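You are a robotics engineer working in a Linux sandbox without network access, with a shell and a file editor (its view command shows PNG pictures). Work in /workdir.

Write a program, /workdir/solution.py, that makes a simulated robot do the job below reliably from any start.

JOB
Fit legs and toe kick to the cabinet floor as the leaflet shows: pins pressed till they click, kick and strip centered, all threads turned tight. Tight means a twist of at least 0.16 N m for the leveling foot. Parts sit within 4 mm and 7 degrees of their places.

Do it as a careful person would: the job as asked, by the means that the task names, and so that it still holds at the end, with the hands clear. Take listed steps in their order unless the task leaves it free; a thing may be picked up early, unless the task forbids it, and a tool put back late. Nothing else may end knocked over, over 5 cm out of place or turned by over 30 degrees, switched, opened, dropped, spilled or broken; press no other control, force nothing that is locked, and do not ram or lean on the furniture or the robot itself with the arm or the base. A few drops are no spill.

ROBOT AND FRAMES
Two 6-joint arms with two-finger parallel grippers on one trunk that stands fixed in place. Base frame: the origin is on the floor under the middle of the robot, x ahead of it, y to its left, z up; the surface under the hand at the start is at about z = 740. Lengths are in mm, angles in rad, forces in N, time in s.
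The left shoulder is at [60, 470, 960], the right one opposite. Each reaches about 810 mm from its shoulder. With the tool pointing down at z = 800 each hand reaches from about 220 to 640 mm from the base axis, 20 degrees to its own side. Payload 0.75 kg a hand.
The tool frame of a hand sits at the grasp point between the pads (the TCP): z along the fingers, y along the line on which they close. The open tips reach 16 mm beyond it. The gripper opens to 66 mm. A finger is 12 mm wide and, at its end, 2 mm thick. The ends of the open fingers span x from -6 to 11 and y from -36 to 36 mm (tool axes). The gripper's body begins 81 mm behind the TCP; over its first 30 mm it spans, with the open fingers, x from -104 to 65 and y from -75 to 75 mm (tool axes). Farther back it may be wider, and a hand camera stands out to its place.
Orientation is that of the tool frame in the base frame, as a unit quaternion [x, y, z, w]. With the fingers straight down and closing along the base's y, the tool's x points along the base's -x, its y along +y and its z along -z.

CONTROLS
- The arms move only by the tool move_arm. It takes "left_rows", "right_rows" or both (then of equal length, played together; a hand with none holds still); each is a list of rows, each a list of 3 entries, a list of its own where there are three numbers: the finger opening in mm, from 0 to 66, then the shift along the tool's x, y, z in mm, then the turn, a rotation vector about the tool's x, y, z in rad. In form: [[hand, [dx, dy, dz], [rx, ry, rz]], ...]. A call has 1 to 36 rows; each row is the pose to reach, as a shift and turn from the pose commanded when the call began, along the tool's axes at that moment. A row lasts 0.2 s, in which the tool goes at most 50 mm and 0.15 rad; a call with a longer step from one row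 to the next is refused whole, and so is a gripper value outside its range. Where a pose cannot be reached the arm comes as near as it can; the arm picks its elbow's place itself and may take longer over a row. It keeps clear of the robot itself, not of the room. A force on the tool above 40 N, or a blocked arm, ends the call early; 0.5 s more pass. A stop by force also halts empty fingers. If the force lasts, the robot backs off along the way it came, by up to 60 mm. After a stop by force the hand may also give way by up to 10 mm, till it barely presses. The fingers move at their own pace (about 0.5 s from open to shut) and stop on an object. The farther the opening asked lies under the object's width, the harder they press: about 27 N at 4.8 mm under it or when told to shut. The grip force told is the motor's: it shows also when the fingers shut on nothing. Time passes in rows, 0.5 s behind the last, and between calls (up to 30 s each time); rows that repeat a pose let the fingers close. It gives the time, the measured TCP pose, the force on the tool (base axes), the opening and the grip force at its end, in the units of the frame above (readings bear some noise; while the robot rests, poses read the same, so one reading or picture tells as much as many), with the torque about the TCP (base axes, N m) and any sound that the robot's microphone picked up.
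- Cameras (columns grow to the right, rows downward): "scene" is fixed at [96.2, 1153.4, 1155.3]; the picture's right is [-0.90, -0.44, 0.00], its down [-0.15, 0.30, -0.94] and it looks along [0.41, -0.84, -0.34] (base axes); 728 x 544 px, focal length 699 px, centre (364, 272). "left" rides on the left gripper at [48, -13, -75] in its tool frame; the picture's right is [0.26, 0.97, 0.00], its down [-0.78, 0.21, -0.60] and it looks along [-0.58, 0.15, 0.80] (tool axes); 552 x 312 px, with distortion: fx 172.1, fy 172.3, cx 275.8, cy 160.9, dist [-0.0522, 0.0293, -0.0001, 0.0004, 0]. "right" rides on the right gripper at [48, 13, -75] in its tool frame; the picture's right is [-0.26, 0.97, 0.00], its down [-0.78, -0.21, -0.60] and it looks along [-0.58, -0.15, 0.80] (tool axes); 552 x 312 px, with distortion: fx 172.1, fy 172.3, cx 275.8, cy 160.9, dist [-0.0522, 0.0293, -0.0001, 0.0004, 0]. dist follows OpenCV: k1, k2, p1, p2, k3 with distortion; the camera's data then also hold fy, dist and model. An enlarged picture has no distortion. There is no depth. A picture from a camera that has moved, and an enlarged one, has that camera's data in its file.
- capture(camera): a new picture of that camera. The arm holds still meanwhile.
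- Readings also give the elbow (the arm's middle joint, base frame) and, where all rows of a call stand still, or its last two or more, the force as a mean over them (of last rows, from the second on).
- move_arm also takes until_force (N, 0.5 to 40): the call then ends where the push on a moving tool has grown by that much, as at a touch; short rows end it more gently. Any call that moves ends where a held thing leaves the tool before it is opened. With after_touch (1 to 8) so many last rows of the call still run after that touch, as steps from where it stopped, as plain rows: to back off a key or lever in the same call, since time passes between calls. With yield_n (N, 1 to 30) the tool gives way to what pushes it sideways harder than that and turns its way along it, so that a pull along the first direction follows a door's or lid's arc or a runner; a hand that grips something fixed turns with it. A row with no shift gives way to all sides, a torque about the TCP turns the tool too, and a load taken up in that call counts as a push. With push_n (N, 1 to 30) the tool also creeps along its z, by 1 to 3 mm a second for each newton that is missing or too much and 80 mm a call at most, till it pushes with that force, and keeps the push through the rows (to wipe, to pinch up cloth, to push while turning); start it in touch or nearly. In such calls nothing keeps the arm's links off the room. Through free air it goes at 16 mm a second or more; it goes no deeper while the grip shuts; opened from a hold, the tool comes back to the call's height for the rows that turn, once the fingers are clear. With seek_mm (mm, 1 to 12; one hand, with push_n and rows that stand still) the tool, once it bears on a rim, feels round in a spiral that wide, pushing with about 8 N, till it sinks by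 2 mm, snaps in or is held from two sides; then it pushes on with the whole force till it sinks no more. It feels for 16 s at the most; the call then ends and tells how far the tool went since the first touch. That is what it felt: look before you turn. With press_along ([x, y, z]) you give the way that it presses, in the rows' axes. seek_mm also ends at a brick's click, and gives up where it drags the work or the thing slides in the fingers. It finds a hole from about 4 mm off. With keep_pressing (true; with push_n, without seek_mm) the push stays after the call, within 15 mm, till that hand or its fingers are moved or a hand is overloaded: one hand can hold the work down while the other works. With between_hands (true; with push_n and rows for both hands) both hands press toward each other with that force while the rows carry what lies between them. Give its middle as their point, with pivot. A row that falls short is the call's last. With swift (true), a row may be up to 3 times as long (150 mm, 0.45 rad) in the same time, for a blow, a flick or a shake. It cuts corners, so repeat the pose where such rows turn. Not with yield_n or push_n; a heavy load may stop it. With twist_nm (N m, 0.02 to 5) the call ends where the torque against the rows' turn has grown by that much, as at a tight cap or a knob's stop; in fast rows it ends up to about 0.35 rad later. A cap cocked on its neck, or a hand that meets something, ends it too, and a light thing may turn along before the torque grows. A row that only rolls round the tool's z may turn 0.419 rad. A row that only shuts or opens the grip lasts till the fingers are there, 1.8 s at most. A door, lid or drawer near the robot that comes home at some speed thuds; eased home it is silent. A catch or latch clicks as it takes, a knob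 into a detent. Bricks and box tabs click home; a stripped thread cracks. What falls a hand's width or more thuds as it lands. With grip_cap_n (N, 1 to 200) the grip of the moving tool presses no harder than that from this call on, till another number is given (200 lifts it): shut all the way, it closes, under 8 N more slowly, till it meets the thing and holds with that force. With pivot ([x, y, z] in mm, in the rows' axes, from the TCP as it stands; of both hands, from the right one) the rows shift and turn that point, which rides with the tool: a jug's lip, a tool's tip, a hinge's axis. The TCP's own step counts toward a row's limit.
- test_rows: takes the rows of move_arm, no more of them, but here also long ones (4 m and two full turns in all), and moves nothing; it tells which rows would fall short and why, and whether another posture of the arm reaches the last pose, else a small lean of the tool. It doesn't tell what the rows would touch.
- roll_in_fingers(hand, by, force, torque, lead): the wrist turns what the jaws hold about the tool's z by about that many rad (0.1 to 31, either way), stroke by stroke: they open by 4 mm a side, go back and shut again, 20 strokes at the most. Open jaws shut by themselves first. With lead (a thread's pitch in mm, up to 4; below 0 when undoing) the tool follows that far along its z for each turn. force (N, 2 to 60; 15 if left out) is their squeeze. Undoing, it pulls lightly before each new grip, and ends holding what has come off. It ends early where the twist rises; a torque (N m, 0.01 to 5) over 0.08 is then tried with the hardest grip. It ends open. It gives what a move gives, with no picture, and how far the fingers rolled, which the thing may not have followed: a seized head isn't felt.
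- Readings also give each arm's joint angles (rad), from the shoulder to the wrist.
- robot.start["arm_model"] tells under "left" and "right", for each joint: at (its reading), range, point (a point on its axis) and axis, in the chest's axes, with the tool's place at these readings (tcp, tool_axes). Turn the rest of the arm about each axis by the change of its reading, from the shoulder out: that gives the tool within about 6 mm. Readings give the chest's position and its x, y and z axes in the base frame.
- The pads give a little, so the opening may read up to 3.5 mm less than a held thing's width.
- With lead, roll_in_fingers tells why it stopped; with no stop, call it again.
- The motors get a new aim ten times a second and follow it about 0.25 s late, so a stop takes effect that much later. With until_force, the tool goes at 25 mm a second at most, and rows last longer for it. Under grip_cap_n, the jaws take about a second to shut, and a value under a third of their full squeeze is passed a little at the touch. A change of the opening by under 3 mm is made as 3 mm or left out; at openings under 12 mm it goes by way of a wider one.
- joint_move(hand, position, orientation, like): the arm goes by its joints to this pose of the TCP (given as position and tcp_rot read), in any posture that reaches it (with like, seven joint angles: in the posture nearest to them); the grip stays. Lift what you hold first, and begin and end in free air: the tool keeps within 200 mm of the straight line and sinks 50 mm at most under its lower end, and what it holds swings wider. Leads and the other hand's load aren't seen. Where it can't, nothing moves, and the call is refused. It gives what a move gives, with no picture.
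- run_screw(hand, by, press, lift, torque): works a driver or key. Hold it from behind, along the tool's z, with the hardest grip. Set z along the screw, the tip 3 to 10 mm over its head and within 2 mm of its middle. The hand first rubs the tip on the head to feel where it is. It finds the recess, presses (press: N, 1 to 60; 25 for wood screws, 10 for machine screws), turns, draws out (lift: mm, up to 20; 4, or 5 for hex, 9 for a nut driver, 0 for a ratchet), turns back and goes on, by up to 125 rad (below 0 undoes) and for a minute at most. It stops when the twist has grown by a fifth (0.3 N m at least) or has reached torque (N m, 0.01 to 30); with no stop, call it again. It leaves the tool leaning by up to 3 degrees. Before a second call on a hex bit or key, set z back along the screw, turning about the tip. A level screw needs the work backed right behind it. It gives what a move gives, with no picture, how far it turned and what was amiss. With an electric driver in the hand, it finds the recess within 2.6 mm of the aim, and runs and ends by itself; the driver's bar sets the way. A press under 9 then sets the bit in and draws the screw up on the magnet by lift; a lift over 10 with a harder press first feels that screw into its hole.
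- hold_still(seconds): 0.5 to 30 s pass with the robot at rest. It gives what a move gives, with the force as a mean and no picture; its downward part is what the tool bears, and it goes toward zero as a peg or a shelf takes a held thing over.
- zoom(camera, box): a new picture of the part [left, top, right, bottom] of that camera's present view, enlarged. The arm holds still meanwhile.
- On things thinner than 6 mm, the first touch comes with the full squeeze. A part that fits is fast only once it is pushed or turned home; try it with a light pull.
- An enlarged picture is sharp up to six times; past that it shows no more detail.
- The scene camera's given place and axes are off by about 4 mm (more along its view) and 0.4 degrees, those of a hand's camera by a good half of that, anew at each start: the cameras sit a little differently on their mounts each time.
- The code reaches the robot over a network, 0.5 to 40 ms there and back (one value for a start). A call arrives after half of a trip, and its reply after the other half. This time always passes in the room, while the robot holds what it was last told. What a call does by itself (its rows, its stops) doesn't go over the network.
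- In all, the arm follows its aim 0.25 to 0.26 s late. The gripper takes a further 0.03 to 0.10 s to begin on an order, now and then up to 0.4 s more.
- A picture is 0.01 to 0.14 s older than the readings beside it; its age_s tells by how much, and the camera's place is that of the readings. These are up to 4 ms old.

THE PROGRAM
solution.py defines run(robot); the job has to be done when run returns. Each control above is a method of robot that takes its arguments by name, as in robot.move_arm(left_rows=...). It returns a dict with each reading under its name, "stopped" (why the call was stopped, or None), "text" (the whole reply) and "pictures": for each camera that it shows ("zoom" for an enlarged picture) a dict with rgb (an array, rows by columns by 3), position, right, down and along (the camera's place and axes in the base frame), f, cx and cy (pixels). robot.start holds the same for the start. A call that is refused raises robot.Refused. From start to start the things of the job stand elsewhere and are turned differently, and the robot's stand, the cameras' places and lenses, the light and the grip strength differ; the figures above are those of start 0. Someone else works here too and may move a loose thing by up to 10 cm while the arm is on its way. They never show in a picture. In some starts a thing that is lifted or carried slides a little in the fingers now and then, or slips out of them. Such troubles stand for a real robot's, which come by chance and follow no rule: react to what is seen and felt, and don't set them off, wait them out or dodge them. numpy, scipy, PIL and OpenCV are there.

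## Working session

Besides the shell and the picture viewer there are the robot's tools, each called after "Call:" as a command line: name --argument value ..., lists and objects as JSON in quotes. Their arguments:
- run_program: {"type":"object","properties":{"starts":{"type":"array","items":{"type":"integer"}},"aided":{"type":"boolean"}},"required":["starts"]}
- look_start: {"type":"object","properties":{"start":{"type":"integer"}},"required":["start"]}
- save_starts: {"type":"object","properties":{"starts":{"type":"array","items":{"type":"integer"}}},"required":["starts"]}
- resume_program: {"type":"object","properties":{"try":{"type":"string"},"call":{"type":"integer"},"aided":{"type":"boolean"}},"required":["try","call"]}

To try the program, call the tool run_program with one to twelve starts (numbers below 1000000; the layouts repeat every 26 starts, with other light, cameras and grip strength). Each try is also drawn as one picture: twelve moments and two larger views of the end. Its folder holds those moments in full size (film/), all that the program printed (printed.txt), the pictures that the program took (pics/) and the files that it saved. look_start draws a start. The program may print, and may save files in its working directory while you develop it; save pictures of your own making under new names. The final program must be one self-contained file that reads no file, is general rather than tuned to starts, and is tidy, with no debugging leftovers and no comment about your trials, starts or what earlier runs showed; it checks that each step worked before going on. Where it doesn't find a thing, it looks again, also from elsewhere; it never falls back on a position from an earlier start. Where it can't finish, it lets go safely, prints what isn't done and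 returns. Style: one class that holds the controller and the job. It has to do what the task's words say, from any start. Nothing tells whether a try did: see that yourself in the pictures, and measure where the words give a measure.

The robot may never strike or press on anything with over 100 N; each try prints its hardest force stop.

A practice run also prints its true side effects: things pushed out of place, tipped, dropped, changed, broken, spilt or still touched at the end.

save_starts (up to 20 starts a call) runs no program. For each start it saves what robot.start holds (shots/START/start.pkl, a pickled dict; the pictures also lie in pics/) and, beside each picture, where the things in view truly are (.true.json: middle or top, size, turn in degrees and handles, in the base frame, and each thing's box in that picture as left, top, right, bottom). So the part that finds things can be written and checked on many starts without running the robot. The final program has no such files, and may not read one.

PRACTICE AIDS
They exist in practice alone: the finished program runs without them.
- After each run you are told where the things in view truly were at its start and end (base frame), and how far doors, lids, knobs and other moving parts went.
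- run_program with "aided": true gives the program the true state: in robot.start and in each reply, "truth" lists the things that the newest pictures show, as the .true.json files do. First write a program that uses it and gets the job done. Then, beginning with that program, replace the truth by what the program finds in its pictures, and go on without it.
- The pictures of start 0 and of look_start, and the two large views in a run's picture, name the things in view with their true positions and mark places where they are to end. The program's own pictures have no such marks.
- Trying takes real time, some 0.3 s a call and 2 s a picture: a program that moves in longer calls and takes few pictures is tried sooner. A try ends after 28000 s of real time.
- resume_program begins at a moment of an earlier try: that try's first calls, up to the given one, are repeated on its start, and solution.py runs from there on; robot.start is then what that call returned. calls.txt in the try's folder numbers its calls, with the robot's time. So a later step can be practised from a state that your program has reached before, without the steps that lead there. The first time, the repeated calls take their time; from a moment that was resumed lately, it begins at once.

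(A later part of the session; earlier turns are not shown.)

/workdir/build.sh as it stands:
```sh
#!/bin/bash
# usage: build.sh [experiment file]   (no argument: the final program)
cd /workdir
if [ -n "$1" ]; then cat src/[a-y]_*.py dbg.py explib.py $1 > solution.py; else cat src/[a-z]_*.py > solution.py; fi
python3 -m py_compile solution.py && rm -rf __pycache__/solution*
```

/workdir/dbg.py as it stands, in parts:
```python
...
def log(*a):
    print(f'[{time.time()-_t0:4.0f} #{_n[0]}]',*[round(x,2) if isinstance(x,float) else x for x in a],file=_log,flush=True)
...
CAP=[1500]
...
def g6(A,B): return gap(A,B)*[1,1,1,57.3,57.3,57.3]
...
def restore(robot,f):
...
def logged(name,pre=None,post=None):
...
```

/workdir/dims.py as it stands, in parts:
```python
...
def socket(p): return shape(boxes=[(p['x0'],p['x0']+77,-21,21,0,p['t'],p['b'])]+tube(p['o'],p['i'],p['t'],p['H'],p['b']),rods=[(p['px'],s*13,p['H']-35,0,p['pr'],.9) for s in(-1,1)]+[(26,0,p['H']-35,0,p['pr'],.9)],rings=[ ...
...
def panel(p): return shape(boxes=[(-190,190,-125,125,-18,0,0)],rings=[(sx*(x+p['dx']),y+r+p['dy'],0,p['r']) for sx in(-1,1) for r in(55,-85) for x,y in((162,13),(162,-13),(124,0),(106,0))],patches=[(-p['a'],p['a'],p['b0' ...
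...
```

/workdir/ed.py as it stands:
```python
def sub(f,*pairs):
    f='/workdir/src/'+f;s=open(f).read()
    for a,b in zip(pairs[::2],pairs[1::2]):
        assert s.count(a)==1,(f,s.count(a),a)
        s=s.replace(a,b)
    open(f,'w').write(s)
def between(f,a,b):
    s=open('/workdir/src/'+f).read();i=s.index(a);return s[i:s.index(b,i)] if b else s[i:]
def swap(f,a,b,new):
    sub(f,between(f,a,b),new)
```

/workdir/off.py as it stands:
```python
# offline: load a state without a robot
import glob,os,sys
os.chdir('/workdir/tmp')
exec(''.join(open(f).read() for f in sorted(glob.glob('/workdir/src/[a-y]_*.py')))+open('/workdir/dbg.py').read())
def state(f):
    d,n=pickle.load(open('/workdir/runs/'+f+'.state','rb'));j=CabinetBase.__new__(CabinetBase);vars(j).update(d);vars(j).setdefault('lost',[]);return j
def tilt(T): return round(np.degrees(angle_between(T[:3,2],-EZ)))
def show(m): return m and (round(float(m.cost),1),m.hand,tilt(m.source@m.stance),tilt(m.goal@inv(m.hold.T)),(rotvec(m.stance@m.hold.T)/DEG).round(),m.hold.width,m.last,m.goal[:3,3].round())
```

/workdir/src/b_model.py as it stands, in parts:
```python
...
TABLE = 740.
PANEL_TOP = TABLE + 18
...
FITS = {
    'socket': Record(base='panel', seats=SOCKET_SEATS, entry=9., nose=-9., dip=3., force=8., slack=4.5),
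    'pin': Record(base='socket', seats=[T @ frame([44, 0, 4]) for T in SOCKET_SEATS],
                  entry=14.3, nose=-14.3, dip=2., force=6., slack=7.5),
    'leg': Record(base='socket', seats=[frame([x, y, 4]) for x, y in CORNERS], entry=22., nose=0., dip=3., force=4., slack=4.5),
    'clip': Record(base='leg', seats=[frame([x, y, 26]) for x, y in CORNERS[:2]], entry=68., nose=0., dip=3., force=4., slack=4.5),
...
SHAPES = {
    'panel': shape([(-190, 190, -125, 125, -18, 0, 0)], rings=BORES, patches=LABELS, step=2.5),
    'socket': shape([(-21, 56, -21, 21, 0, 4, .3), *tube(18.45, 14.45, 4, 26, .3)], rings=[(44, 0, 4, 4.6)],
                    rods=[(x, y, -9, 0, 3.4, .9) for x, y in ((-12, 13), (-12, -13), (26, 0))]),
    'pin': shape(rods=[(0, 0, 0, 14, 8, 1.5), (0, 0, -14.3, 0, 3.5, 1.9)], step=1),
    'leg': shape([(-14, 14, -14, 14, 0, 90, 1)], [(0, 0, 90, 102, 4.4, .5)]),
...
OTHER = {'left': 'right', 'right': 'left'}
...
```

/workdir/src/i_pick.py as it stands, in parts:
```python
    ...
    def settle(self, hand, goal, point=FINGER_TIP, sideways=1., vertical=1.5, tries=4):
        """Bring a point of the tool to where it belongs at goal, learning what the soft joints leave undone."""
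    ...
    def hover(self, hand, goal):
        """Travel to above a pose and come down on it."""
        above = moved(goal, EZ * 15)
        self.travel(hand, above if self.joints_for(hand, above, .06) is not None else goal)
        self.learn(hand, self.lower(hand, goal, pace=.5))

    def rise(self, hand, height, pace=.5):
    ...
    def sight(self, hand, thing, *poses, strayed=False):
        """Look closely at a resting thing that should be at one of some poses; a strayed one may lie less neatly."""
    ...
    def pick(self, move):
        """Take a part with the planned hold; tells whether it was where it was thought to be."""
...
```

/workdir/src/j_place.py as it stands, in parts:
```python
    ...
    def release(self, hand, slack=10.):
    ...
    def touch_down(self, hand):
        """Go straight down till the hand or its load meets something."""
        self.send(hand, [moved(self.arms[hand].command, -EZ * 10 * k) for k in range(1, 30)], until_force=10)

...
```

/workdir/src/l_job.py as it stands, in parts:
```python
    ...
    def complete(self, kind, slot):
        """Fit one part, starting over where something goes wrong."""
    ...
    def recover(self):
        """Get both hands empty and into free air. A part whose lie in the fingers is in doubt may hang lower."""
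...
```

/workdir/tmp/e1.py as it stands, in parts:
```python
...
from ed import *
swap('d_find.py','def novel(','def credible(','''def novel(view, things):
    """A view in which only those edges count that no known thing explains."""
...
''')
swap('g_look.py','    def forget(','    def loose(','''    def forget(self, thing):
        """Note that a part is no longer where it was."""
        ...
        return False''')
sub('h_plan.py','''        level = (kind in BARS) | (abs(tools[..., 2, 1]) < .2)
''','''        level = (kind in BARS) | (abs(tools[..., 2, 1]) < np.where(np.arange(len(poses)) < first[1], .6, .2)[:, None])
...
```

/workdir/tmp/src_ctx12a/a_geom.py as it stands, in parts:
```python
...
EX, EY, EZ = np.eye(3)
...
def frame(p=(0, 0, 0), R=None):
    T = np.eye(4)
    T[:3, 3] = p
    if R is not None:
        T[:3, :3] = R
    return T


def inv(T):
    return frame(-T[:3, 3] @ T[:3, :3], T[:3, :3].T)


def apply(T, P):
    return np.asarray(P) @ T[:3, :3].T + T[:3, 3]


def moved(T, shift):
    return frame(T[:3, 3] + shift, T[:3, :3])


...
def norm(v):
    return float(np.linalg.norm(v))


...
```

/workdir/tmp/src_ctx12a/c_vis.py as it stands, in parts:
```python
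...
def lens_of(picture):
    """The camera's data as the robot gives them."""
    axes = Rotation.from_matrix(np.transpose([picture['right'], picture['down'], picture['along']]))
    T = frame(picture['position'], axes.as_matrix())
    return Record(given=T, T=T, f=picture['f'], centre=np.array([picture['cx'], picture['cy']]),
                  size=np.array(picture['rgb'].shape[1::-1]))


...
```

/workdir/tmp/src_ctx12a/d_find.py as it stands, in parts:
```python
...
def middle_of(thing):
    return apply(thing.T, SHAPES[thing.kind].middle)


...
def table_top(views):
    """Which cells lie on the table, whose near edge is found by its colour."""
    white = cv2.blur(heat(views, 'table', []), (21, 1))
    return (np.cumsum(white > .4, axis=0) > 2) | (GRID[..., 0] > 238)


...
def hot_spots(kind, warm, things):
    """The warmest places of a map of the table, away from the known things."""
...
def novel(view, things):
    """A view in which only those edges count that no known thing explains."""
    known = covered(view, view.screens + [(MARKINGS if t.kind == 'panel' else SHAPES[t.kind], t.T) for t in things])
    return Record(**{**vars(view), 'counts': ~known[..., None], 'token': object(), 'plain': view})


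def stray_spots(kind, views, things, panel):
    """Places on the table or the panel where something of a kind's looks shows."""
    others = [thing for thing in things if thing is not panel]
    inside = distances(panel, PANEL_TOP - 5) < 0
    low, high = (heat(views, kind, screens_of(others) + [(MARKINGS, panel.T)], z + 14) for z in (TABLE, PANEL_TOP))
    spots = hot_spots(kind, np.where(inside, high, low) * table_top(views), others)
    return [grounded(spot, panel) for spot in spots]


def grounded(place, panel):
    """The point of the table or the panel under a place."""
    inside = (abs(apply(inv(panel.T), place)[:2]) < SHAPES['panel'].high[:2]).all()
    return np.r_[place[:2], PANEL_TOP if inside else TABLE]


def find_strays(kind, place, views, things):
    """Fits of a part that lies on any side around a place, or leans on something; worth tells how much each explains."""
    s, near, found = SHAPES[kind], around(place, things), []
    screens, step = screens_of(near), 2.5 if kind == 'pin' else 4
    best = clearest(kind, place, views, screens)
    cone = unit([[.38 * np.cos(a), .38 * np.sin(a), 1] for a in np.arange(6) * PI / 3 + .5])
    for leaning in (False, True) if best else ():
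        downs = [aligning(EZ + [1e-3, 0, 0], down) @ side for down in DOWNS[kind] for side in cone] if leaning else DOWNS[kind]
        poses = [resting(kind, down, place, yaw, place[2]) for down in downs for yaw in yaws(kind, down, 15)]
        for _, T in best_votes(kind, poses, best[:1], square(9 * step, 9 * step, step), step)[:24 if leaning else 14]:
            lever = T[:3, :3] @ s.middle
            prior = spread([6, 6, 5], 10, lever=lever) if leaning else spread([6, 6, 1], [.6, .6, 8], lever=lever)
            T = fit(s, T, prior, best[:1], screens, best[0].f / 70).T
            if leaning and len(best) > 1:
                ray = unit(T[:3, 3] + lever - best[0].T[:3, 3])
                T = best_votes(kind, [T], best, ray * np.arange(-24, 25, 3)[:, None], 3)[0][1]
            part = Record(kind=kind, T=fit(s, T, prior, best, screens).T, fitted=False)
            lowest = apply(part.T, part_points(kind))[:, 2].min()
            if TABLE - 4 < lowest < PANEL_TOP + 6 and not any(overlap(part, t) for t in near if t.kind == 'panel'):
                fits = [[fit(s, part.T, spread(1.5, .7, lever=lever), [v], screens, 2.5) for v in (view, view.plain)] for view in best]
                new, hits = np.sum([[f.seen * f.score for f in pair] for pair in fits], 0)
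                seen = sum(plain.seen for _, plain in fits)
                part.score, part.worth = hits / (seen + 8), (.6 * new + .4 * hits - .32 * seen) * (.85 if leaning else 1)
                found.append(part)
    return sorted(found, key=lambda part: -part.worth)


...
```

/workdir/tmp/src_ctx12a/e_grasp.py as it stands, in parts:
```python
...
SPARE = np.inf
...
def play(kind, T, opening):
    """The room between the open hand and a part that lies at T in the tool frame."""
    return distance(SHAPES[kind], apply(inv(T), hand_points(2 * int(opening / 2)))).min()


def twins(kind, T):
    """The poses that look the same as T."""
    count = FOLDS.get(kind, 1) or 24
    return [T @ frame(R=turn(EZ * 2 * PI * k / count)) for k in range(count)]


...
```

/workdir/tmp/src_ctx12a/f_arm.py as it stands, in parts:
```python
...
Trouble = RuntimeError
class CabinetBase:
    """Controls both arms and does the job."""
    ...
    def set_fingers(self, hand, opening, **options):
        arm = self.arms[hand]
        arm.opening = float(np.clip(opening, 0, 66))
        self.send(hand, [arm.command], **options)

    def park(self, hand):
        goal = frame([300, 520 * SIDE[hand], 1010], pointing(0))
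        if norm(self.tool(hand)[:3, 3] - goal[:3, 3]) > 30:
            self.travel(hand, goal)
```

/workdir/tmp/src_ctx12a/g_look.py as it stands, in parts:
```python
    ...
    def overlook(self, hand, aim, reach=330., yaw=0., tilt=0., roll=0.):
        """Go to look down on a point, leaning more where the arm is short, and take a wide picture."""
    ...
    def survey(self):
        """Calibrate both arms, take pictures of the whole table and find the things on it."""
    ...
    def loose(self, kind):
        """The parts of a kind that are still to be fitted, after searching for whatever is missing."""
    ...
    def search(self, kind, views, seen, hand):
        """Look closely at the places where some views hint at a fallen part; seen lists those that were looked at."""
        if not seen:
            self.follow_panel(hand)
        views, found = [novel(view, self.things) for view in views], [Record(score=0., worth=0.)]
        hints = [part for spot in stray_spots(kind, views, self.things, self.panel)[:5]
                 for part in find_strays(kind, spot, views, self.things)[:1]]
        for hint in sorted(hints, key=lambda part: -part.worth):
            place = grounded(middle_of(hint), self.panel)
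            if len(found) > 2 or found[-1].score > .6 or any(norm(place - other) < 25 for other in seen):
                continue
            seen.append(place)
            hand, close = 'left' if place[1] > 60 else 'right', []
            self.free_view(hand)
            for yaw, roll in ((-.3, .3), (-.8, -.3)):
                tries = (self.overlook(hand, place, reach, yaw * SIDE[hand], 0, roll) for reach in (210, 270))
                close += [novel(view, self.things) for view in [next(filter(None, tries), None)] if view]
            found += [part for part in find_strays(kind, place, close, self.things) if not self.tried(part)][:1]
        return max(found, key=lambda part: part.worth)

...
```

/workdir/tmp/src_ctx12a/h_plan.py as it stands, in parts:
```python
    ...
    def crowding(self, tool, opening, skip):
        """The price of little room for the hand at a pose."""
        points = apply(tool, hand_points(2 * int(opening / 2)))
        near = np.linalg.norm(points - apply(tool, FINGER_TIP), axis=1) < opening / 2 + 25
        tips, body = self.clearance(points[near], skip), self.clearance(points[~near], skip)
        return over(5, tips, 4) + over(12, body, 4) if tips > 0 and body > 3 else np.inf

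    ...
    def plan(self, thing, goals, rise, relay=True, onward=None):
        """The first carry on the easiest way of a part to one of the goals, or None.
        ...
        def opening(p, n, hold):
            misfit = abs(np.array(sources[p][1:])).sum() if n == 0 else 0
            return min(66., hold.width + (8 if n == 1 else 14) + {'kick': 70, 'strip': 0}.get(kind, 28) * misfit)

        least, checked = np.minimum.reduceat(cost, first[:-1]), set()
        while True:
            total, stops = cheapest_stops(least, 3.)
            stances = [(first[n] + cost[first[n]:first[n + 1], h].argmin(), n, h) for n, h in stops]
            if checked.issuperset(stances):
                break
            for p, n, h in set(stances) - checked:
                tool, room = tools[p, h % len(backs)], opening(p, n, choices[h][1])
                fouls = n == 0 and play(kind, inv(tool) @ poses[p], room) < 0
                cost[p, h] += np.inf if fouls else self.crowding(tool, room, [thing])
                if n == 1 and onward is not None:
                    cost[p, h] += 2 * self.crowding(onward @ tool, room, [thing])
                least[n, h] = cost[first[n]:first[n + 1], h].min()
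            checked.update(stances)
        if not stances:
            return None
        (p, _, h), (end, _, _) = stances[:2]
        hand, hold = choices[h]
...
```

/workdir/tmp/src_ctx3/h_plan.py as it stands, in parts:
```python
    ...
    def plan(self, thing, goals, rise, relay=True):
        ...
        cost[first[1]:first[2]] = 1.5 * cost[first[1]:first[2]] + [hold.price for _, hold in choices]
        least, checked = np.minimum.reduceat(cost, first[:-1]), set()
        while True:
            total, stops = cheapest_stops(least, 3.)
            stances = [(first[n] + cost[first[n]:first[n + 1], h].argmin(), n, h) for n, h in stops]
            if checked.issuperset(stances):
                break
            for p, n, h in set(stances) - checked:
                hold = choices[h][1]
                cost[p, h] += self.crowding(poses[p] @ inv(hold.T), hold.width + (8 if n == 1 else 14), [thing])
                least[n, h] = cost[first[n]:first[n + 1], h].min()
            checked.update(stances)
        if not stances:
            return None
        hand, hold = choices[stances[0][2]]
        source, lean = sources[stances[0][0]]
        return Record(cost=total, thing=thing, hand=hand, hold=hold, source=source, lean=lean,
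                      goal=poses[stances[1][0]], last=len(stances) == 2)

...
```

View /workdir/tmp/m.jpg

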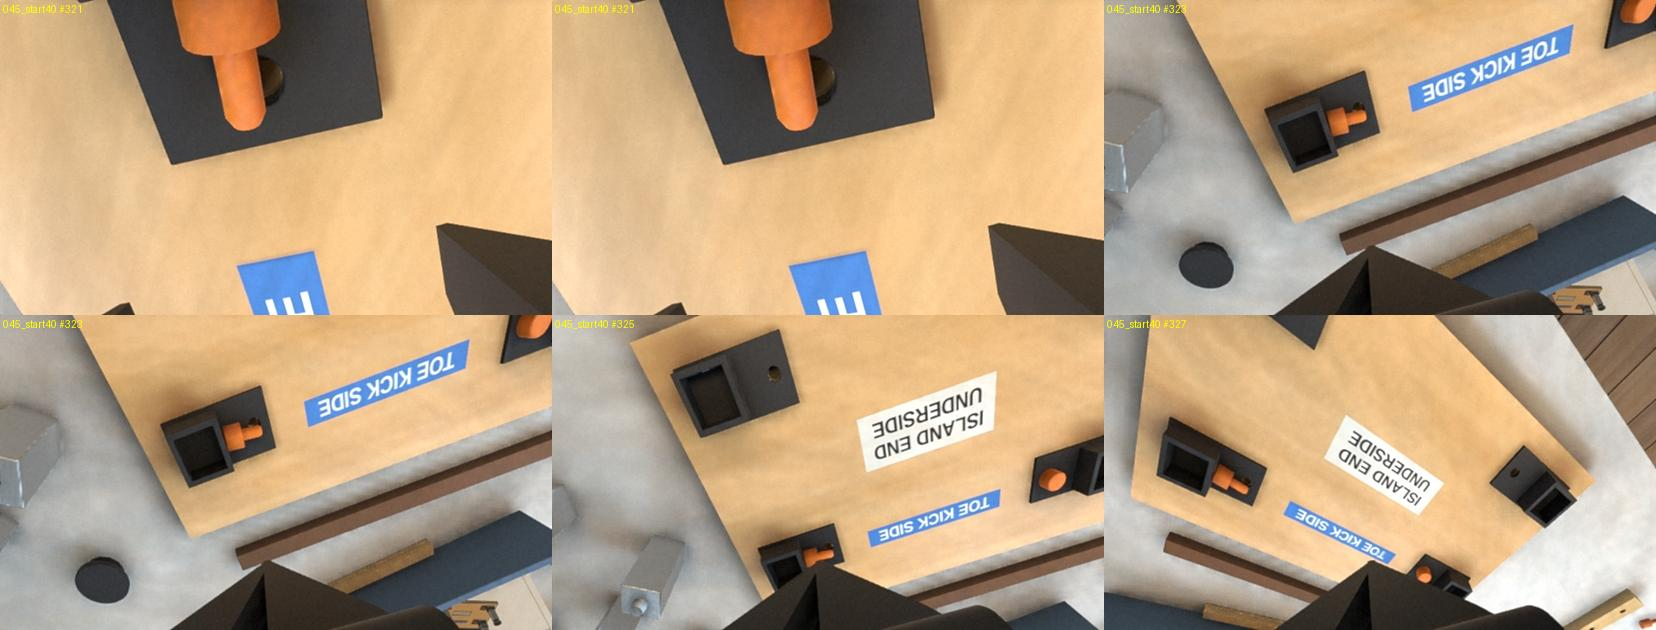

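```bash
cd /workdir; cat src/c_vis.py | sed -n 1,188p
```

```text
# ---------------------------------------------------------------- pictures

def lens_of(picture):
    """The camera's data as the robot gives them."""
    axes = Rotation.from_matrix(np.transpose([picture['right'], picture['down'], picture['along']]))
    T = frame(picture['position'], axes.as_matrix())
    return Record(given=T, T=T, f=picture['f'], centre=np.array([picture['cx'], picture['cy']]),
                  size=np.array(picture['rgb'].shape[1::-1]))


def box_around(lens, T, points, margin):
    """The part of the picture of a camera at T that shows world points with a margin in mm."""
    uv, depth = project(Record(T=T, f=lens.f, centre=lens.centre), points)
    pad = margin * lens.f / np.maximum(depth[:, None], 40)
    low, high = np.clip((uv - pad).min(0), 0, lens.size), np.clip((uv + pad).max(0), 0, lens.size)
    half = lens.size / 2 * np.clip(((high - low) / lens.size).max(), 1 / 5.5, 1)
    middle = np.clip((low + high) / 2, half, lens.size - half)
    return [*(middle - half).tolist(), *(middle + half).tolist()]


def make_view(picture):
    """A picture to work with. The caller sets its pose T, its screens ((shape, pose) pairs in the way) and what counts."""
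    lens = lens_of(picture)
    return Record(rgb=np.asarray(picture['rgb'], np.uint8), given=lens.T, T=lens.T, f=lens.f, centre=lens.centre - .5,
                  size=lens.size, screens=[], counts=1, token=object())


def recent(count):
    """Keep what a function gave for the views that it was last asked about."""
    def wrap(function):
        kept = {}

        def cached(view, *args):
            key = (view.token, *args)
            kept[key] = kept.pop(key) if key in kept else function(view, *args)
            if len(kept) > count:
                del kept[next(iter(kept))]
            return kept[key]
        return cached
    return wrap


def smoothed(view):
    return cv2.GaussianBlur(view.rgb.astype(np.float32), (0, 0), .7)


@recent(4)
def gradients(view):
    """The picture's slopes along its columns and rows, and their size in its grain."""
    image = smoothed(view)
    gx, gy = (cv2.Sobel(image, -1, *d, scale=1 / 8) for d in ((1, 0), (0, 1)))
    return gx * view.counts, gy * view.counts, max(float(np.median(np.sqrt((gx[::2, ::2] ** 2 + gy[::2, ::2] ** 2).mean(2)))), .3)


def project(view, P):
    Y = (P - view.T[:3, 3]) @ view.T[:3, :3]
    depth = np.maximum(Y[..., 2:], 1.)
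    return Y[..., :2] / depth * view.f + view.centre, depth[..., 0]


def on_plane(view, uv, z):
    """Where the rays through pixels meet a level plane."""
    uv = np.asarray(uv, float)
    ray = np.concatenate([(uv - view.centre) / view.f, np.ones_like(uv[..., :1])], -1) @ view.T[:3, :3].T
    return view.T[:3, 3] + ray * ((z - view.T[2, 3]) / np.minimum(ray[..., 2:], -1e-3))


def in_picture(view, uv, margin=3):
    return ((uv > margin) & (uv < view.size - 1 - margin)).all(-1)


def sample(image, uv):
    uv = uv.astype(np.float32)
    return cv2.remap(image, uv[..., 0], uv[..., 1], cv2.INTER_LINEAR, borderMode=cv2.BORDER_REPLICATE)


def unscreened(view, P, screens=()):
    free = np.ones(len(P), bool)
    for s, T in [*view.screens, *screens]:
        back = inv(T)
        free &= ~hidden(s, apply(back, P), apply(back, view.T[:3, 3]))
    return free


def visible_edges(view, s, T, screens=()):
    """Edge points of a posed shape in view: world points, pixel normals and weights."""
    P, D, weight = outline(s, apply(inv(T), view.T[:3, 3]))
    P, D = apply(T, P), D @ T[:3, :3].T
    uv, depth = project(view, P)
    along = project(view, P + .1 * D)[0] - uv
    length = np.linalg.norm(along, axis=1) * 10
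    keep = in_picture(view, uv) & (depth > 20)
    keep[keep] = unscreened(view, P[keep], screens)
    weight = weight * np.minimum(1, length * s.step / 2) * np.minimum(1, 2 * length * depth / view.f)
    return P[keep], unit(along[keep])[:, ::-1] * [1, -1], weight[keep]


def edge_peaks(view, uv, normal, reach):
    """Along each normal: the offsets and strengths (0 to 1) of the edges that cross it."""
    offsets = np.arange(-reach - 1, reach + 2, dtype=float)
    line = uv[:, None] + offsets[:, None] * normal[:, None]
    tangent = (normal[:, ::-1] * [1, -1])[:, None]
    *slopes, grain = gradients(view)
    gx, gy = (sum(sample(g, line + t * tangent) for t in (-1.2, 0, 1.2)) / 3 for g in slopes)
    nx, ny = normal[:, None, :1], normal[:, None, 1:]
    across = np.sqrt(((gx * nx + gy * ny) ** 2).mean(2))
    astray = np.sqrt(((gx * ny - gy * nx) ** 2).mean(2))
    a, b, c = across[:, :-2], across[:, 1:-1], across[:, 2:]
    peak = (b > a) & (b >= c) & (astray[:, 1:-1] < .45 * b)
    sharp = np.maximum(b - .8 * np.minimum(np.roll(across, 3, 1), np.roll(across, -3, 1))[:, 1:-1], 0)
    fine = np.clip(.5 * (a - c) / np.minimum(a - 2 * b + c, -1e-6), -.5, .5)
    return offsets[1:-1] + fine, peak * sharp ** 2 / (sharp ** 2 + (2 * grain) ** 2)


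def fit(s, T0, prior, views, screens=(), blur=4., start=None):
    """The pose near T0 (covariance prior) that lays the shape's edges on those of the pictures.

    blur is how many pixels the start may be off. The result also tells the share of the edges
    that were found (score), how much of them was in view (seen) and the covariance (cov).
    """
    T, stiff = T0 if start is None else start, np.linalg.inv(prior)
    result = Record(T=T, score=0., seen=0., cov=prior, info=0 * stiff)
    for sigma in [*np.geomspace(max(blur, .8), .8, 2 + int(2 * np.log2(max(blur, 1)))), .7]:
        found = []
        for view in views:
            P, normal, weight = visible_edges(view, s, T, screens)
            if len(P):
                uv = project(view, P)[0]
                found.append((view, apply(inv(T), P), normal, weight, uv,
                              *edge_peaks(view, uv, normal, int(2.5 * sigma + 1))))
        if not found:
            return result
        for _ in range(3):
            H, g, hit, total = np.zeros((6, 6)), np.zeros(6), 0, 0
            for view, local, normal, weight, uv0, offset, strength in found:
                P = apply(T, local)
                uv, depth = project(view, P)
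                miss = offset - ((uv - uv0) * normal).sum(1)[:, None]
                like = strength * np.exp(-.5 * (miss / sigma) ** 2)
                mass = like.sum(1)
                pull = np.c_[normal * view.f, -((uv - view.centre) * normal).sum(1)] / depth[:, None] @ view.T[:3, :3].T
                J = np.c_[pull, np.cross(P - T[:3, 3], pull)]
                w = weight ** 2 * mass / (mass + .15) / (2 * sigma ** 2 + 1)
                H += J.T @ (J * w[:, None])
                g += J.T @ (w * (like * miss).sum(1) / (mass + 1e-9))
                hit += weight @ (strength * np.exp(-.5 * (miss / 1.2) ** 2)).max(1)
                total += weight.sum()
            T = nudged(T, np.linalg.solve(H + stiff, g - stiff @ gap(T, T0)))
        result = Record(T=T, score=hit / max(total, 1e-6), seen=total, cov=np.linalg.inv(H + stiff), info=H)
    return result


@recent(60)
def ridges(view):
    """For each pixel, how clear an edge runs through it and in which direction, both from 0 to 255."""
    gx, gy, grain = gradients(view)
    xx, xy, yy = ((a * b).mean(2) for a, b in ((gx, gx), (gx, gy), (gy, gy)))
    size, angle = np.sqrt(xx + yy), .5 * np.arctan2(2 * xy, xx - yy)
    normal = np.stack([np.cos(angle), np.sin(angle)], -1)
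    grid = np.stack(np.meshgrid(*map(np.arange, view.size)), -1)
    near = [sample(size, grid + k * normal) for k in (-1, 1, -3, 3)]
    sharp = np.maximum(size - .8 * np.minimum(*near[2:]), 0) * (size >= np.maximum(*near[:2]))
    return np.uint8(255 * sharp ** 2 / (sharp ** 2 + (3 * grain) ** 2)), np.uint8(angle % PI / PI * 255)


@recent(16)
def soft_ridges(view, radius):
    """Eight maps, one for each edge direction, of how near a clear edge lies, from 0 to 255."""
    strength, angle = ridges(view)
    shares = np.float32(np.maximum(np.cos(2 * PI * (np.arange(256) / 255 - np.arange(8)[:, None] / 8)), 0) ** 3)
    return np.uint8([np.minimum(cv2.GaussianBlur(strength * share[angle], (0, 0), radius) * 2.5 * radius, 255)
                     for share in shares])


def vote(view, s, T, shifts, grid, screens=(), most=90):
    """For each shift of the posed shape, the share of its edges near edges of the picture; and their weight."""
    P, normal, weight = visible_edges(view, s, T, screens)
    if weight.sum() < 4:
        return np.zeros(len(shifts)), 0.
    total, pick = weight.sum(), np.linspace(0, len(P) - 1, min(most, len(P))).astype(int)
    P, normal, weight = P[pick], normal[pick], weight[pick]
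    uv, depth = project(view, P + shifts[:, None])
    maps = soft_ridges(view, int(np.clip(round(.5 * grid * view.f / np.median(depth)), 1, 6)))
    u, v = np.moveaxis(np.clip(np.rint(uv), 0, view.size - 1).astype(int), -1, 0)
    direction = np.rint(np.arctan2(normal[:, 1], normal[:, 0]) * 8 / PI).astype(int) % 8
    return (maps[direction, v, u] * in_picture(view, uv, 0)) @ weight / weight.sum() / 255, total
```

```bash
cd /workdir; grep -l "\.views" t*.py | head; cat > t42.py <<'E'
exec(open('/workdir/off.py').read())
def load(f):
    out=[]
    for d in pickle.load(open('/workdir/runs/'+f+'.views','rb')):
        v=Record(**d);v.raw=v.rgb;v.rgb=v.rgb.astype(np.float32);v.token=object();out.append(v)
    return out
j=state('045_start40/sweep0325');V=load('045_start40/sweep0325')
sock=j.fitted['socket',1].T
for name,things in (('all',j.things),('nosock',[t for t in j.things if t.kind!='socket'])):
    views=[novel(v,things) for v in V]
    spots=stray_spots('pin',views,things,j.panel);print(name,spots)
    for spot in spots[:3]:
        for p in find_strays('pin',spot,views,things)[:4]:
            print('   ',round(p.score,2),round(p.worth,1),apply(inv(sock),middle_of(p)),(inv(sock)@p.T)[:3,2].round(2))
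E
python3 t42.py
```

```text
t19.py
all []
nosock [array([468., -48., 758.]), array([472., -28., 758.])]
    0.68 28.6 [33.7 -1.2  8.1] [-1.   0.1 -0. ]
    0.68 28.2 [33.7 -1.2  8.1] [-1.   0.1 -0. ]
    0.68 28.0 [33.7 -1.2  8.2] [-1.   0.1 -0. ]
    0.64 22.3 [33.1  0.2 12.9] [-1.   0.1  0.1]
    0.69 28.7 [33.7 -1.2  8.2] [-1.   0.1 -0. ]
    0.68 28.6 [33.7 -1.2  8.1] [-1.   0.1 -0. ]
    0.68 28.2 [33.7 -1.2  8.1] [-1.   0.1 -0. ]
    0.64 22.2 [33.2  0.1 12.9] [-1.   0.1  0.1]
```

```bash
cd /workdir; python3 - <<'E'
from ed import *
sub('d_find.py',
'''    spots = hot_spots(kind, np.where(inside, high, low) * table_top(views), others)
    return [grounded(spot, panel) for spot in spots]


def grounded(place, panel):
    """The point of the table or the panel under a place."""
    inside = (abs(apply(inv(panel.T), place)[:2]) < SHAPES['panel'].high[:2]).all()
    return np.r_[place[:2], PANEL_TOP if inside else TABLE]
''','''    return hot_spots(kind, np.where(inside, high, low) * table_top(views), others)


def grounded(place, things):
    """The point of the table, the panel or a fitted socket's tab under a place."""
    under = [thing.kind for thing in things if thing.fitted
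             and (abs(apply(inv(thing.T), place) - SHAPES[thing.kind].middle) < SHAPES[thing.kind].high - SHAPES[thing.kind].middle)[:2].all()]
    return np.r_[place[:2], PANEL_TOP + 4 * ('socket' in under) if under else TABLE]
''',
"TABLE - 4 < lowest < PANEL_TOP + 6","TABLE - 4 < lowest < max(place[2], PANEL_TOP) + 6")
sub('d_find.py',
'''    under = [thing.kind for thing in things if thing.fitted
             and (abs(apply(inv(thing.T), place) - SHAPES[thing.kind].middle) < SHAPES[thing.kind].high - SHAPES[thing.kind].middle)[:2].all()]
    return np.r_[place[:2], PANEL_TOP + 4 * ('socket' in under) if under else TABLE]
''','''    for kind, level in (('socket', PANEL_TOP + 4), ('panel', PANEL_TOP)):
        points = [apply(inv(thing.T), place) for thing in things if thing.kind == kind and thing.fitted]
        if any(((P > SHAPES[kind].low) & (P < SHAPES[kind].high))[:2].all() for P in points):
            return np.r_[place[:2], level]
    return np.r_[place[:2], TABLE]
''')
sub('g_look.py',
'''        """Look closely at the places where some views hint at a fallen part; seen lists those that were looked at."""
''','''        """Look closely at the places where some views hint at a fallen part; seen lists those that were looked at.

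        The known things are left out of the search, except that a pin may lie on a socket.
        """
''',
'''        views, found = [novel(view, self.things) for view in views], [Record(score=0., worth=0.)]
        hints = [part for spot in stray_spots(kind, views, self.things, self.panel)[:5]
                 for part in find_strays(kind, spot, views, self.things)[:1]]
''','''        known = [thing for thing in self.things if (kind, thing.kind) != ('pin', 'socket')]
        views, found = [novel(view, known) for view in views], [Record(score=0., worth=0.)]
        hints = [part for spot in stray_spots(kind, views, known, self.panel)[:5]
                 for part in find_strays(kind, grounded(spot, self.things), views, self.things)[:1]]
''',
"place = grounded(middle_of(hint), self.panel)","place = grounded(middle_of(hint), self.things)",
"close += [novel(view, self.things) for view","close += [novel(view, known) for view")
E
cat > t42.py <<'E'
exec(open('/workdir/off.py').read())
def load(f):
    out=[]
    for d in pickle.load(open('/workdir/runs/'+f+'.views','rb')):
        v=Record(**d);v.raw=v.rgb;v.token=object();out.append(v)
    return out
for n in ('0325','0397','0335'):
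  j=state('045_start40/sweep'+n);V=load('045_start40/sweep'+n)
  sock=j.fitted['socket',1].T
  things=[t for t in j.things if t.kind!='socket']
  views=[novel(v,things) for v in V]
  spots=stray_spots('pin',views,things,j.panel);print(n,[grounded(s,j.things) for s in spots])
  for spot in spots[:3]:
        for p in find_strays('pin',grounded(spot,j.things),views,j.things)[:2]:
            print('   ',round(p.score,2),round(p.worth,1),apply(inv(sock),middle_of(p)),(inv(sock)@p.T)[:3,2].round(2))
  p=find_strays('pin',grounded(spots[0],j.things),views,j.things)[0]
  j.things.append(p)
  print(show(j.plan(p,twins('pin',j.panel.T@FITS['pin'].seats[1]),44.3,True)))
E
python3 t42.py; grep -n "grounded" src/*.py t*.py | cut -c1-120
```

```text
0325 [array([468., -48., 762.]), array([472., -28., 762.])]
    0.69 26.2 [32.5  0.1 12.3] [-1.   0.1 -0. ]
    0.69 26.2 [32.5  0.  12.3] [-1.   0.1 -0. ]
    0.69 26.7 [32.5 -0.  12.1] [-1.   0.1 -0. ]
    0.69 25.9 [32.5  0.  12.3] [-1.   0.1 -0. ]
(14.6, 'right', 15, 0, array([-8.,  2., -0.]), 28.3, False, array([350.,  25., 766.]))
0397 [array([468., -48., 762.]), array([472., -28., 762.])]
    0.64 26.8 [34.6 -2.3 11.9] [-1.   0.1 -0. ]
    0.64 22.9 [34.3 -2.2 12.2] [-1.   0.1  0. ]
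    0.66 28.2 [34.6 -2.3 11.9] [-1.   0.1 -0. ]
    0.66 27.8 [34.6 -2.3 12. ] [-1.   0.1 -0. ]
(14.3, 'right', 15, 0, array([-8.,  2., -0.]), 28.3, False, array([350.,  25., 766.]))
0335 [array([472., -44., 762.]), array([476., -24., 762.])]
    0.63 41.1 [38.1 -4.1 11.9] [-1.   0.1  0. ]
    0.64 36.6 [38.2 -3.7 15.2] [-1.   0.1  0.2]
    0.66 36.5 [37.9 -4.1 12. ] [-1.   0.1  0.1]
    0.66 36.0 [37.9 -4.1 12. ] [-1.   0.1  0.1]
(12.6, 'right', 5, 5, array([-0.,  0.,  0.]), 16.0, False, array([400.,   0., 766.]))
src/d_find.py:299:def grounded(place, things):
src/g_look.py:233:                 for part in find_strays(kind, grounded(spot, self.things), views, self.things)[:1]]
src/g_look.py:235:            place = grounded(middle_of(hint), self.things)
t42.py:12:  spots=stray_spots('pin',views,things,j.panel);print(n,[grounded(s,j.things) for s in spots])
t42.py:14:        for p in find_strays('pin',grounded(spot,j.things),views,j.things)[:2]:
t42.py:16:  p=find_strays('pin',grounded(spots[0],j.things),views,j.things)[0]
```

```bash
cd /workdir; python3 - <<'E'
from ed import *
sub('h_plan.py',
'''                tool, room = tools[p, h % len(backs)], opening(p, n, choices[h][1])
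                fouls = n == 0 and play(kind, inv(tool) @ poses[p], room) < 0
''','''                hold = choices[h][1]
                tool, room = tools[p, h % len(backs)], opening(p, n, hold)
                fouls = n == 0 and (play(kind, inv(tool) @ poses[p], room) < 0
                                    or hold.price == SPARE and self.crowding(tool, hold.width + 2, [thing]) == np.inf)
''')
E
python3 t42.py | grep "^("
```

```text
(17.6, 'left', 25, 25, array([-8.,  0., -0.]), 16.0, False, array([350.,  75., 766.]))
(15.5, 'left', 30, 30, array([ 0.,  0., -0.]), 16.0, False, array([350.,  75., 766.]))
(12.6, 'right', 5, 5, array([-0.,  0.,  0.]), 16.0, False, array([400.,   0., 766.]))
```

```bash
cd /workdir; cat tmp/exp_lean.py; python3 lint.py | grep -v "field unused"
```

```text
CASES={'043_start25':(None,45),'039_start14':(None,45),'043_start23':(34,35),'043_start29':(40,45),'039_start43':(32,63),'043_start35':(30,35)}
_sf=CabinetBase.set_fingers
def across(j):
    st=[t for t in j.things if t.kind=='stand'][0];j.look_across(apply(st.T,[[-100,-50,0],[100,50,0],[100,-50,130],[-100,50,130]]),5)
def _f(j,h,o,**k):
    if o==0 and j.arms[h].held: across(j)
    _sf(j,h,o,**k)
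    if o==0 and j.arms[h].held: log('SHUT',j.arms[h].width,j.arms[h].force);across(j)
CabinetBase.set_fingers=_f
def run(robot):
    best=None
    for f in CASES:
        d,n=pickle.load(open('/workdir/runs/'+f+'/survey.state','rb'))
        e=norm(d['scene'].given-lens_of(robot.start['pictures']['scene']).given)+norm(d['arms']['left'].given_mount-inv(CabinetBase(robot).arms['left'].read)@lens_of(robot.start['pictures']['left']).given)
        if best is None or e<best[0]: best=e,f
    f=best[1];log('case',best);j=restore(robot,f+'/survey');j.busy=None;_n[0]=0;SHOW[0]=1;CAP[0]=90
    for a in j.arms.values(): a.synced=False;a.command=a.read;a.trim*=0;a.opening=66.
    lean,z=CASES[f];keep=LEANS['kick']
    if lean: LEANS['kick']=[-lean,lean]
    for h in holds('kick'): h.price=abs(h.point[0])/30+(0 if h.point[2]==z else 100)
    k=j.loose('kick')[0];place=FITS['kick'].seats[0];start=place@hooked('kick',1,1,24.8)
    j.park('left');j.park('right')
    m=j.plan(k,twins('kick',j.panel.T@start),35,False)
    try:
        log(j.pick(m));across(j);hand=m.hand;held=j.arms[hand].held
        log('DEPTH',apply(inv(held.T),held.hold.pinch),held.hold.point)
        j.travel(hand,moved(m.goal,EZ*60)@inv(held.T));across(j);j.measure_held(hand)
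        log('DEPTH',apply(inv(held.T),held.hold.pinch),held.hold.point)
        goals=twins('kick',j.panel.T@LANES['kick']);j.put_down(hand,min(goals,key=lambda T:norm(gap(T,j.carried(hand))[3:])))
    except j.mishaps as e: print('trouble',e);across(j)
    across(j)
longest line 135
```

```bash
cd /workdir; cat > tmp/exp_aside.py <<'E'
logged('search',None,lambda j,r,*a:log('SEARCH',r.score,r.worth,*((middle_of(r),r.T[2,:3]) if r.score else ())))
logged('doubt',lambda j,t:log('DOUBT',t.kind,middle_of(t)))
logged('touch_down',lambda j,h:log('touch from',j.tool(h)[:3,3]),lambda j,r,h:log('touch at',j.tool(h)[:3,3],j.arms[h].force))
def run(robot):
    best=None
    for f in ('045_start40','045_start28','045_start27','045_start31'):
        d,n=pickle.load(open('/workdir/runs/'+f+'/survey.state','rb'))
        e=norm(d['scene'].given-lens_of(robot.start['pictures']['scene']).given)+norm(d['arms']['left'].given_mount-inv(CabinetBase(robot).arms['left'].read)@lens_of(robot.start['pictures']['left']).given)
        if best is None or e<best[0]: best=e,f
    f=best[1];log('case',best);j=restore(robot,f+'/survey');j.busy=None;_n[0]=0;SHOW[0]=1;CAP[0]=200
    for a in j.arms.values(): a.synced=False;a.command=a.read;a.trim*=0;a.opening=66.
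    j.park('left');j.park('right');j.deadline=1e9
    if f[-2:] in('40','27'):
        slot=1 if f[-2:]=='40' else 2
        j.complete('socket',slot)
        old=CabinetBase.enter
        def bad(j,hand,target,place,way):
            CabinetBase.enter=old
            seat=j.panel.T@place
            j.hover(hand,seat@frame([-6,0,way.entry+12])@inv(j.arms[hand].held.T))
            j.touch_down(hand);j.release(hand)
            raise Trouble('dropped on purpose')
        CabinetBase.enter=bad
        j.complete('pin',slot)
        return
    for kind in (('leg','pin','foot') if f[-2:]=='28' else ('kick','socket','leg')):
        t=j.loose(kind)[0];j.busy=t
        place=FITS[kind].seats[0]
        m=j.plan(t,twins(kind,j.panel.T@place),50,True)
        try:
            if kind=='leg' and f[-2:]=='28':
                m.stance=frame(24*EZ)@m.stance
                hand=m.hand;arm=j.arms[hand];arm.opening=42;j.park(OTHER[hand]);j.hover(hand,moved(m.source@m.stance,EZ*40))
                t.T=j.sight(hand,t,m.source).T;j.settle(hand,t.T@m.stance,m.hold.pinch);j.set_fingers(hand,0)
                arm.held=Record(thing=t,hold=m.hold,T=m.hold.T,score=.7,source=t.T);j.rise(hand,30)
            elif not j.pick(m): continue
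            else: j.arms[m.hand].held.score=0.
            j.recover()
            j.overlook(m.hand,middle_of(t),230)
            r=j.sight(m.hand,t,t.T);log('RESULT',kind,r.score,g6(r.T,t.T))
        except j.mishaps as e: print('trouble',kind,e)
E
./build.sh tmp/exp_aside.py
```

```text
(no output)
```

Call:
run_program --starts '[40,28,27,31]'

```text
start 40: the program ran to its end; ended at 122 s after 80 calls; force stops 0; side effects: none; picture: runs/046_start40/film.png
truly, at the start (base frame, mm): cabinet floor panel middle [419.0, 79.0, 749.0], turned -87.0 degrees; leg socket middle [315.0, 352.0, 757.0], turned 24.0 degrees; square leg middle [491.0, -255.0, 791.0], turned 29.0 degrees; leg socket middle [299.0, 457.0, 757.0], turned -1.0 degrees; square leg middle [375.0, -243.0, 791.0], turned -15.0 degrees; leg socket middle [585.0, 386.0, 757.0], turned -76.0 degrees; square leg middle [444.0, -178.0, 791.0], turned -34.0 degrees; leg socket middle [503.0, 344.0, 757.0], turned -118.0 degrees; square leg middle [400.0, -318.0, 791.0], turned -121.0 degrees; toe kick clip middle [743.0, 366.0, 754.0], turned -138.0 degrees; toe kick clip middle [639.0, 512.0, 754.0], turned -89.0 degrees; toe kick middle [686.0, 69.0, 786.0], turned -81.0 degrees; sealing strip middle [586.0, 116.0, 748.0], turned -87.0 degrees; locking pin middle [420.0, 461.0, 748.0], turned 78.0 degrees; leveling foot middle [480.0, -360.0, 752.0], turned 113.0 degrees; locking pin middle [517.0, 596.0, 748.0], turned -72.0 degrees
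truly, at the end (base frame, mm): cabinet floor panel middle [419.0, 79.0, 749.0], turned -87.0 degrees; leg socket middle [315.0, 352.0, 757.0], turned 24.0 degrees; square leg middle [491.0, -255.0, 791.0], turned 29.0 degrees; leg socket middle [299.0, 457.0, 757.0], turned -1.0 degrees; square leg middle [375.0, -243.0, 791.0], turned -15.0 degrees; leg socket middle [479.0, -52.0, 766.0], turned 93.0 degrees; square leg middle [444.0, -178.0, 791.0], turned -34.0 degrees; leg socket middle [503.0, 344.0, 757.0], turned -118.0 degrees; square leg middle [400.0, -318.0, 791.0], turned -121.0 degrees; toe kick clip middle [743.0, 366.0, 754.0], turned -138.0 degrees; toe kick clip middle [639.0, 512.0, 754.0], turned -89.0 degrees; toe kick middle [686.0, 69.0, 786.0], turned -81.0 degrees; sealing strip middle [586.0, 116.0, 748.0], turned -87.0 degrees; locking pin middle [420.0, 461.0, 748.0], turned 78.0 degrees; leveling foot middle [480.0, -360.0, 752.0], turned 113.0 degrees; locking pin middle [479.0, -25.0, 761.0], turned 92.0 degrees

start 28: the program ran to its end; ended at 75 s after 57 calls; force stops 0; side effects: none; picture: runs/046_start28/film.png
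truly, at the start (base frame, mm): cabinet floor panel middle [415.0, 100.0, 749.0], turned -90.0 degrees; leg socket middle [368.0, 367.0, 757.0], turned 3.0 degrees; square leg middle [489.0, -175.0, 791.0], turned -22.0 degrees; leg socket middle [554.0, 592.0, 757.0], turned -174.0 degrees; square leg middle [317.0, -272.0, 791.0], turned -134.0 degrees; leg socket middle [480.0, 373.0, 757.0], turned 60.0 degrees; square leg middle [561.0, -158.0, 791.0], turned 25.0 degrees; leg socket middle [716.0, 232.0, 757.0], turned -91.0 degrees; square leg middle [499.0, -240.0, 791.0], turned -93.0 degrees; toe kick clip middle [565.0, 382.0, 754.0], turned -90.0 degrees; toe kick clip middle [664.0, 411.0, 754.0], turned 110.0 degrees; toe kick middle [631.0, 123.0, 786.0], turned -89.0 degrees; sealing strip middle [578.0, 85.0, 748.0], turned -91.0 degrees; locking pin middle [290.0, 362.0, 748.0], turned 155.0 degrees; leveling foot middle [571.0, -229.0, 752.0], turned -113.0 degrees; locking pin middle [566.0, 466.0, 748.0], turned 42.0 degrees
truly, at the end (base frame, mm): cabinet floor panel middle [415.0, 100.0, 749.0], turned -90.0 degrees; leg socket middle [396.0, 412.0, 757.0], turned 5.0 degrees; square leg middle [489.0, -175.0, 791.0], turned -22.0 degrees; leg socket middle [554.0, 592.0, 757.0], turned -174.0 degrees; square leg middle [317.0, -272.0, 791.0], turned -134.0 degrees; leg socket middle [480.0, 373.0, 757.0], turned 60.0 degrees; square leg middle [571.0, -159.0, 791.0], turned 29.0 degrees; leg socket middle [716.0, 232.0, 757.0], turned -91.0 degrees; square leg middle [499.0, -240.0, 791.0], turned -93.0 degrees; toe kick clip middle [565.0, 382.0, 754.0], turned -90.0 degrees; toe kick clip middle [664.0, 411.0, 754.0], turned 110.0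 degrees; toe kick middle [631.0, 123.0, 786.0], turned -89.0 degrees; sealing strip middle [578.0, 85.0, 748.0], turned -91.0 degrees; locking pin middle [289.0, 361.0, 748.0], turned 73.0 degrees; leveling foot middle [571.0, -229.0, 752.0], turned -113.0 degrees; locking pin middle [566.0, 466.0, 748.0], turned 42.0 degrees

start 27: the program ran to its end; ended at 131 s after 78 calls; force stops 0; side effects: none; picture: runs/046_start27/film.png
truly, at the start (base frame, mm): cabinet floor panel middle [422.0, 205.0, 749.0], turned -88.0 degrees; leg socket middle [402.0, 460.0, 757.0], turned -21.0 degrees; square leg middle [394.0, -70.0, 791.0], turned 114.0 degrees; leg socket middle [359.0, 543.0, 757.0], turned 3.0 degrees; square leg middle [584.0, -63.0, 791.0], turned 178.0 degrees; leg socket middle [504.0, 455.0, 757.0], turned 90.0 degrees; square leg middle [467.0, -218.0, 791.0], turned -145.0 degrees; leg socket middle [486.0, 550.0, 757.0], turned 9.0 degrees; square leg middle [600.0, -250.0, 791.0], turned 86.0 degrees; toe kick clip middle [657.0, 567.0, 754.0], turned 8.0 degrees; toe kick clip middle [679.0, 480.0, 754.0], turned 62.0 degrees; toe kick middle [641.0, 180.0, 786.0], turned -96.0 degrees; sealing strip middle [578.0, 200.0, 748.0], turned -90.0 degrees; locking pin middle [442.0, 699.0, 748.0], turned -142.0 degrees; leveling foot middle [661.0, -112.0, 752.0], turned 152.0 degrees; locking pin middle [610.0, 665.0, 748.0], turned -22.0 degrees
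truly, at the end (base frame, mm): cabinet floor panel middle [422.0, 205.0, 749.0], turned -88.0 degrees; leg socket middle [402.0, 460.0, 757.0], turned -21.0 degrees; square leg middle [394.0, -70.0, 791.0], turned 114.0 degrees; leg socket middle [359.0, 543.0, 757.0], turned 3.0 degrees; square leg middle [584.0, -63.0, 791.0], turned 178.0 degrees; leg socket middle [504.0, 455.0, 757.0], turned 90.0 degrees; square leg middle [467.0, -218.0, 791.0], turned -145.0 degrees; leg socket middle [334.0, 335.0, 767.0], turned -88.0 degrees; square leg middle [600.0, -250.0, 791.0], turned 86.0 degrees; toe kick clip middle [657.0, 567.0, 754.0], turned 8.0 degrees; toe kick clip middle [679.0, 480.0, 754.0], turned 62.0 degrees; toe kick middle [641.0, 180.0, 786.0], turned -96.0 degrees; sealing strip middle [578.0, 200.0, 748.0], turned -90.0 degrees; locking pin middle [334.0, 309.0, 761.0], turned -107.0 degrees; leveling foot middle [661.0, -112.0, 752.0], turned 152.0 degrees; locking pin middle [610.0, 665.0, 748.0], turned -22.0 degrees

start 31: the program ran to its end; ended at 90 s after 61 calls; force stops 0; side effects: none; picture: runs/046_start31/film.png
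truly, at the start (base frame, mm): cabinet floor panel middle [391.0, 88.0, 749.0], turned -92.0 degrees; leg socket middle [602.0, 614.0, 757.0], turned 65.0 degrees; square leg middle [370.0, -358.0, 791.0], turned 57.0 degrees; leg socket middle [452.0, 371.0, 757.0], turned -5.0 degrees; square leg middle [474.0, -249.0, 791.0], turned -98.0 degrees; leg socket middle [549.0, 385.0, 757.0], turned -83.0 degrees; square leg middle [520.0, -296.0, 791.0], turned -89.0 degrees; leg socket middle [310.0, 584.0, 757.0], turned -157.0 degrees; square leg middle [434.0, -159.0, 791.0], turned 14.0 degrees; toe kick clip middle [658.0, 373.0, 754.0], turned 79.0 degrees; toe kick clip middle [772.0, 413.0, 754.0], turned 88.0 degrees; toe kick middle [635.0, 99.0, 786.0], turned -90.0 degrees; sealing strip middle [550.0, 65.0, 748.0], turned -90.0 degrees; locking pin middle [371.0, 421.0, 748.0], turned 120.0 degrees; leveling foot middle [317.0, -192.0, 752.0], turned -123.0 degrees; locking pin middle [320.0, 345.0, 748.0], turned -6.0 degrees
truly, at the end (base frame, mm): cabinet floor panel middle [391.0, 88.0, 749.0], turned -92.0 degrees; leg socket middle [602.0, 614.0, 757.0], turned 65.0 degrees; square leg middle [370.0, -358.0, 791.0], turned 57.0 degrees; leg socket middle [452.0, 371.0, 757.0], turned -5.0 degrees; square leg middle [474.0, -249.0, 791.0], turned -98.0 degrees; leg socket middle [549.0, 385.0, 757.0], turned -83.0 degrees; square leg middle [520.0, -296.0, 791.0], turned -89.0 degrees; leg socket middle [322.0, 217.0, 775.0], turned -76.0 degrees; square leg middle [441.0, -156.0, 791.0], turned 118.0 degrees; toe kick clip middle [658.0, 373.0, 754.0], turned 79.0 degrees; toe kick clip middle [772.0, 413.0, 754.0], turned 88.0 degrees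; toe kick middle [403.0, 84.0, 798.0], turned -92.0 degrees; sealing strip middle [550.0, 65.0, 748.0], turned -90.0 degrees; locking pin middle [371.0, 421.0, 748.0], turned 120.0 degrees; leveling foot middle [317.0, -192.0, 752.0], turned -123.0 degrees; locking pin middle [320.0, 345.0, 748.0], turned -6.0 degrees
```

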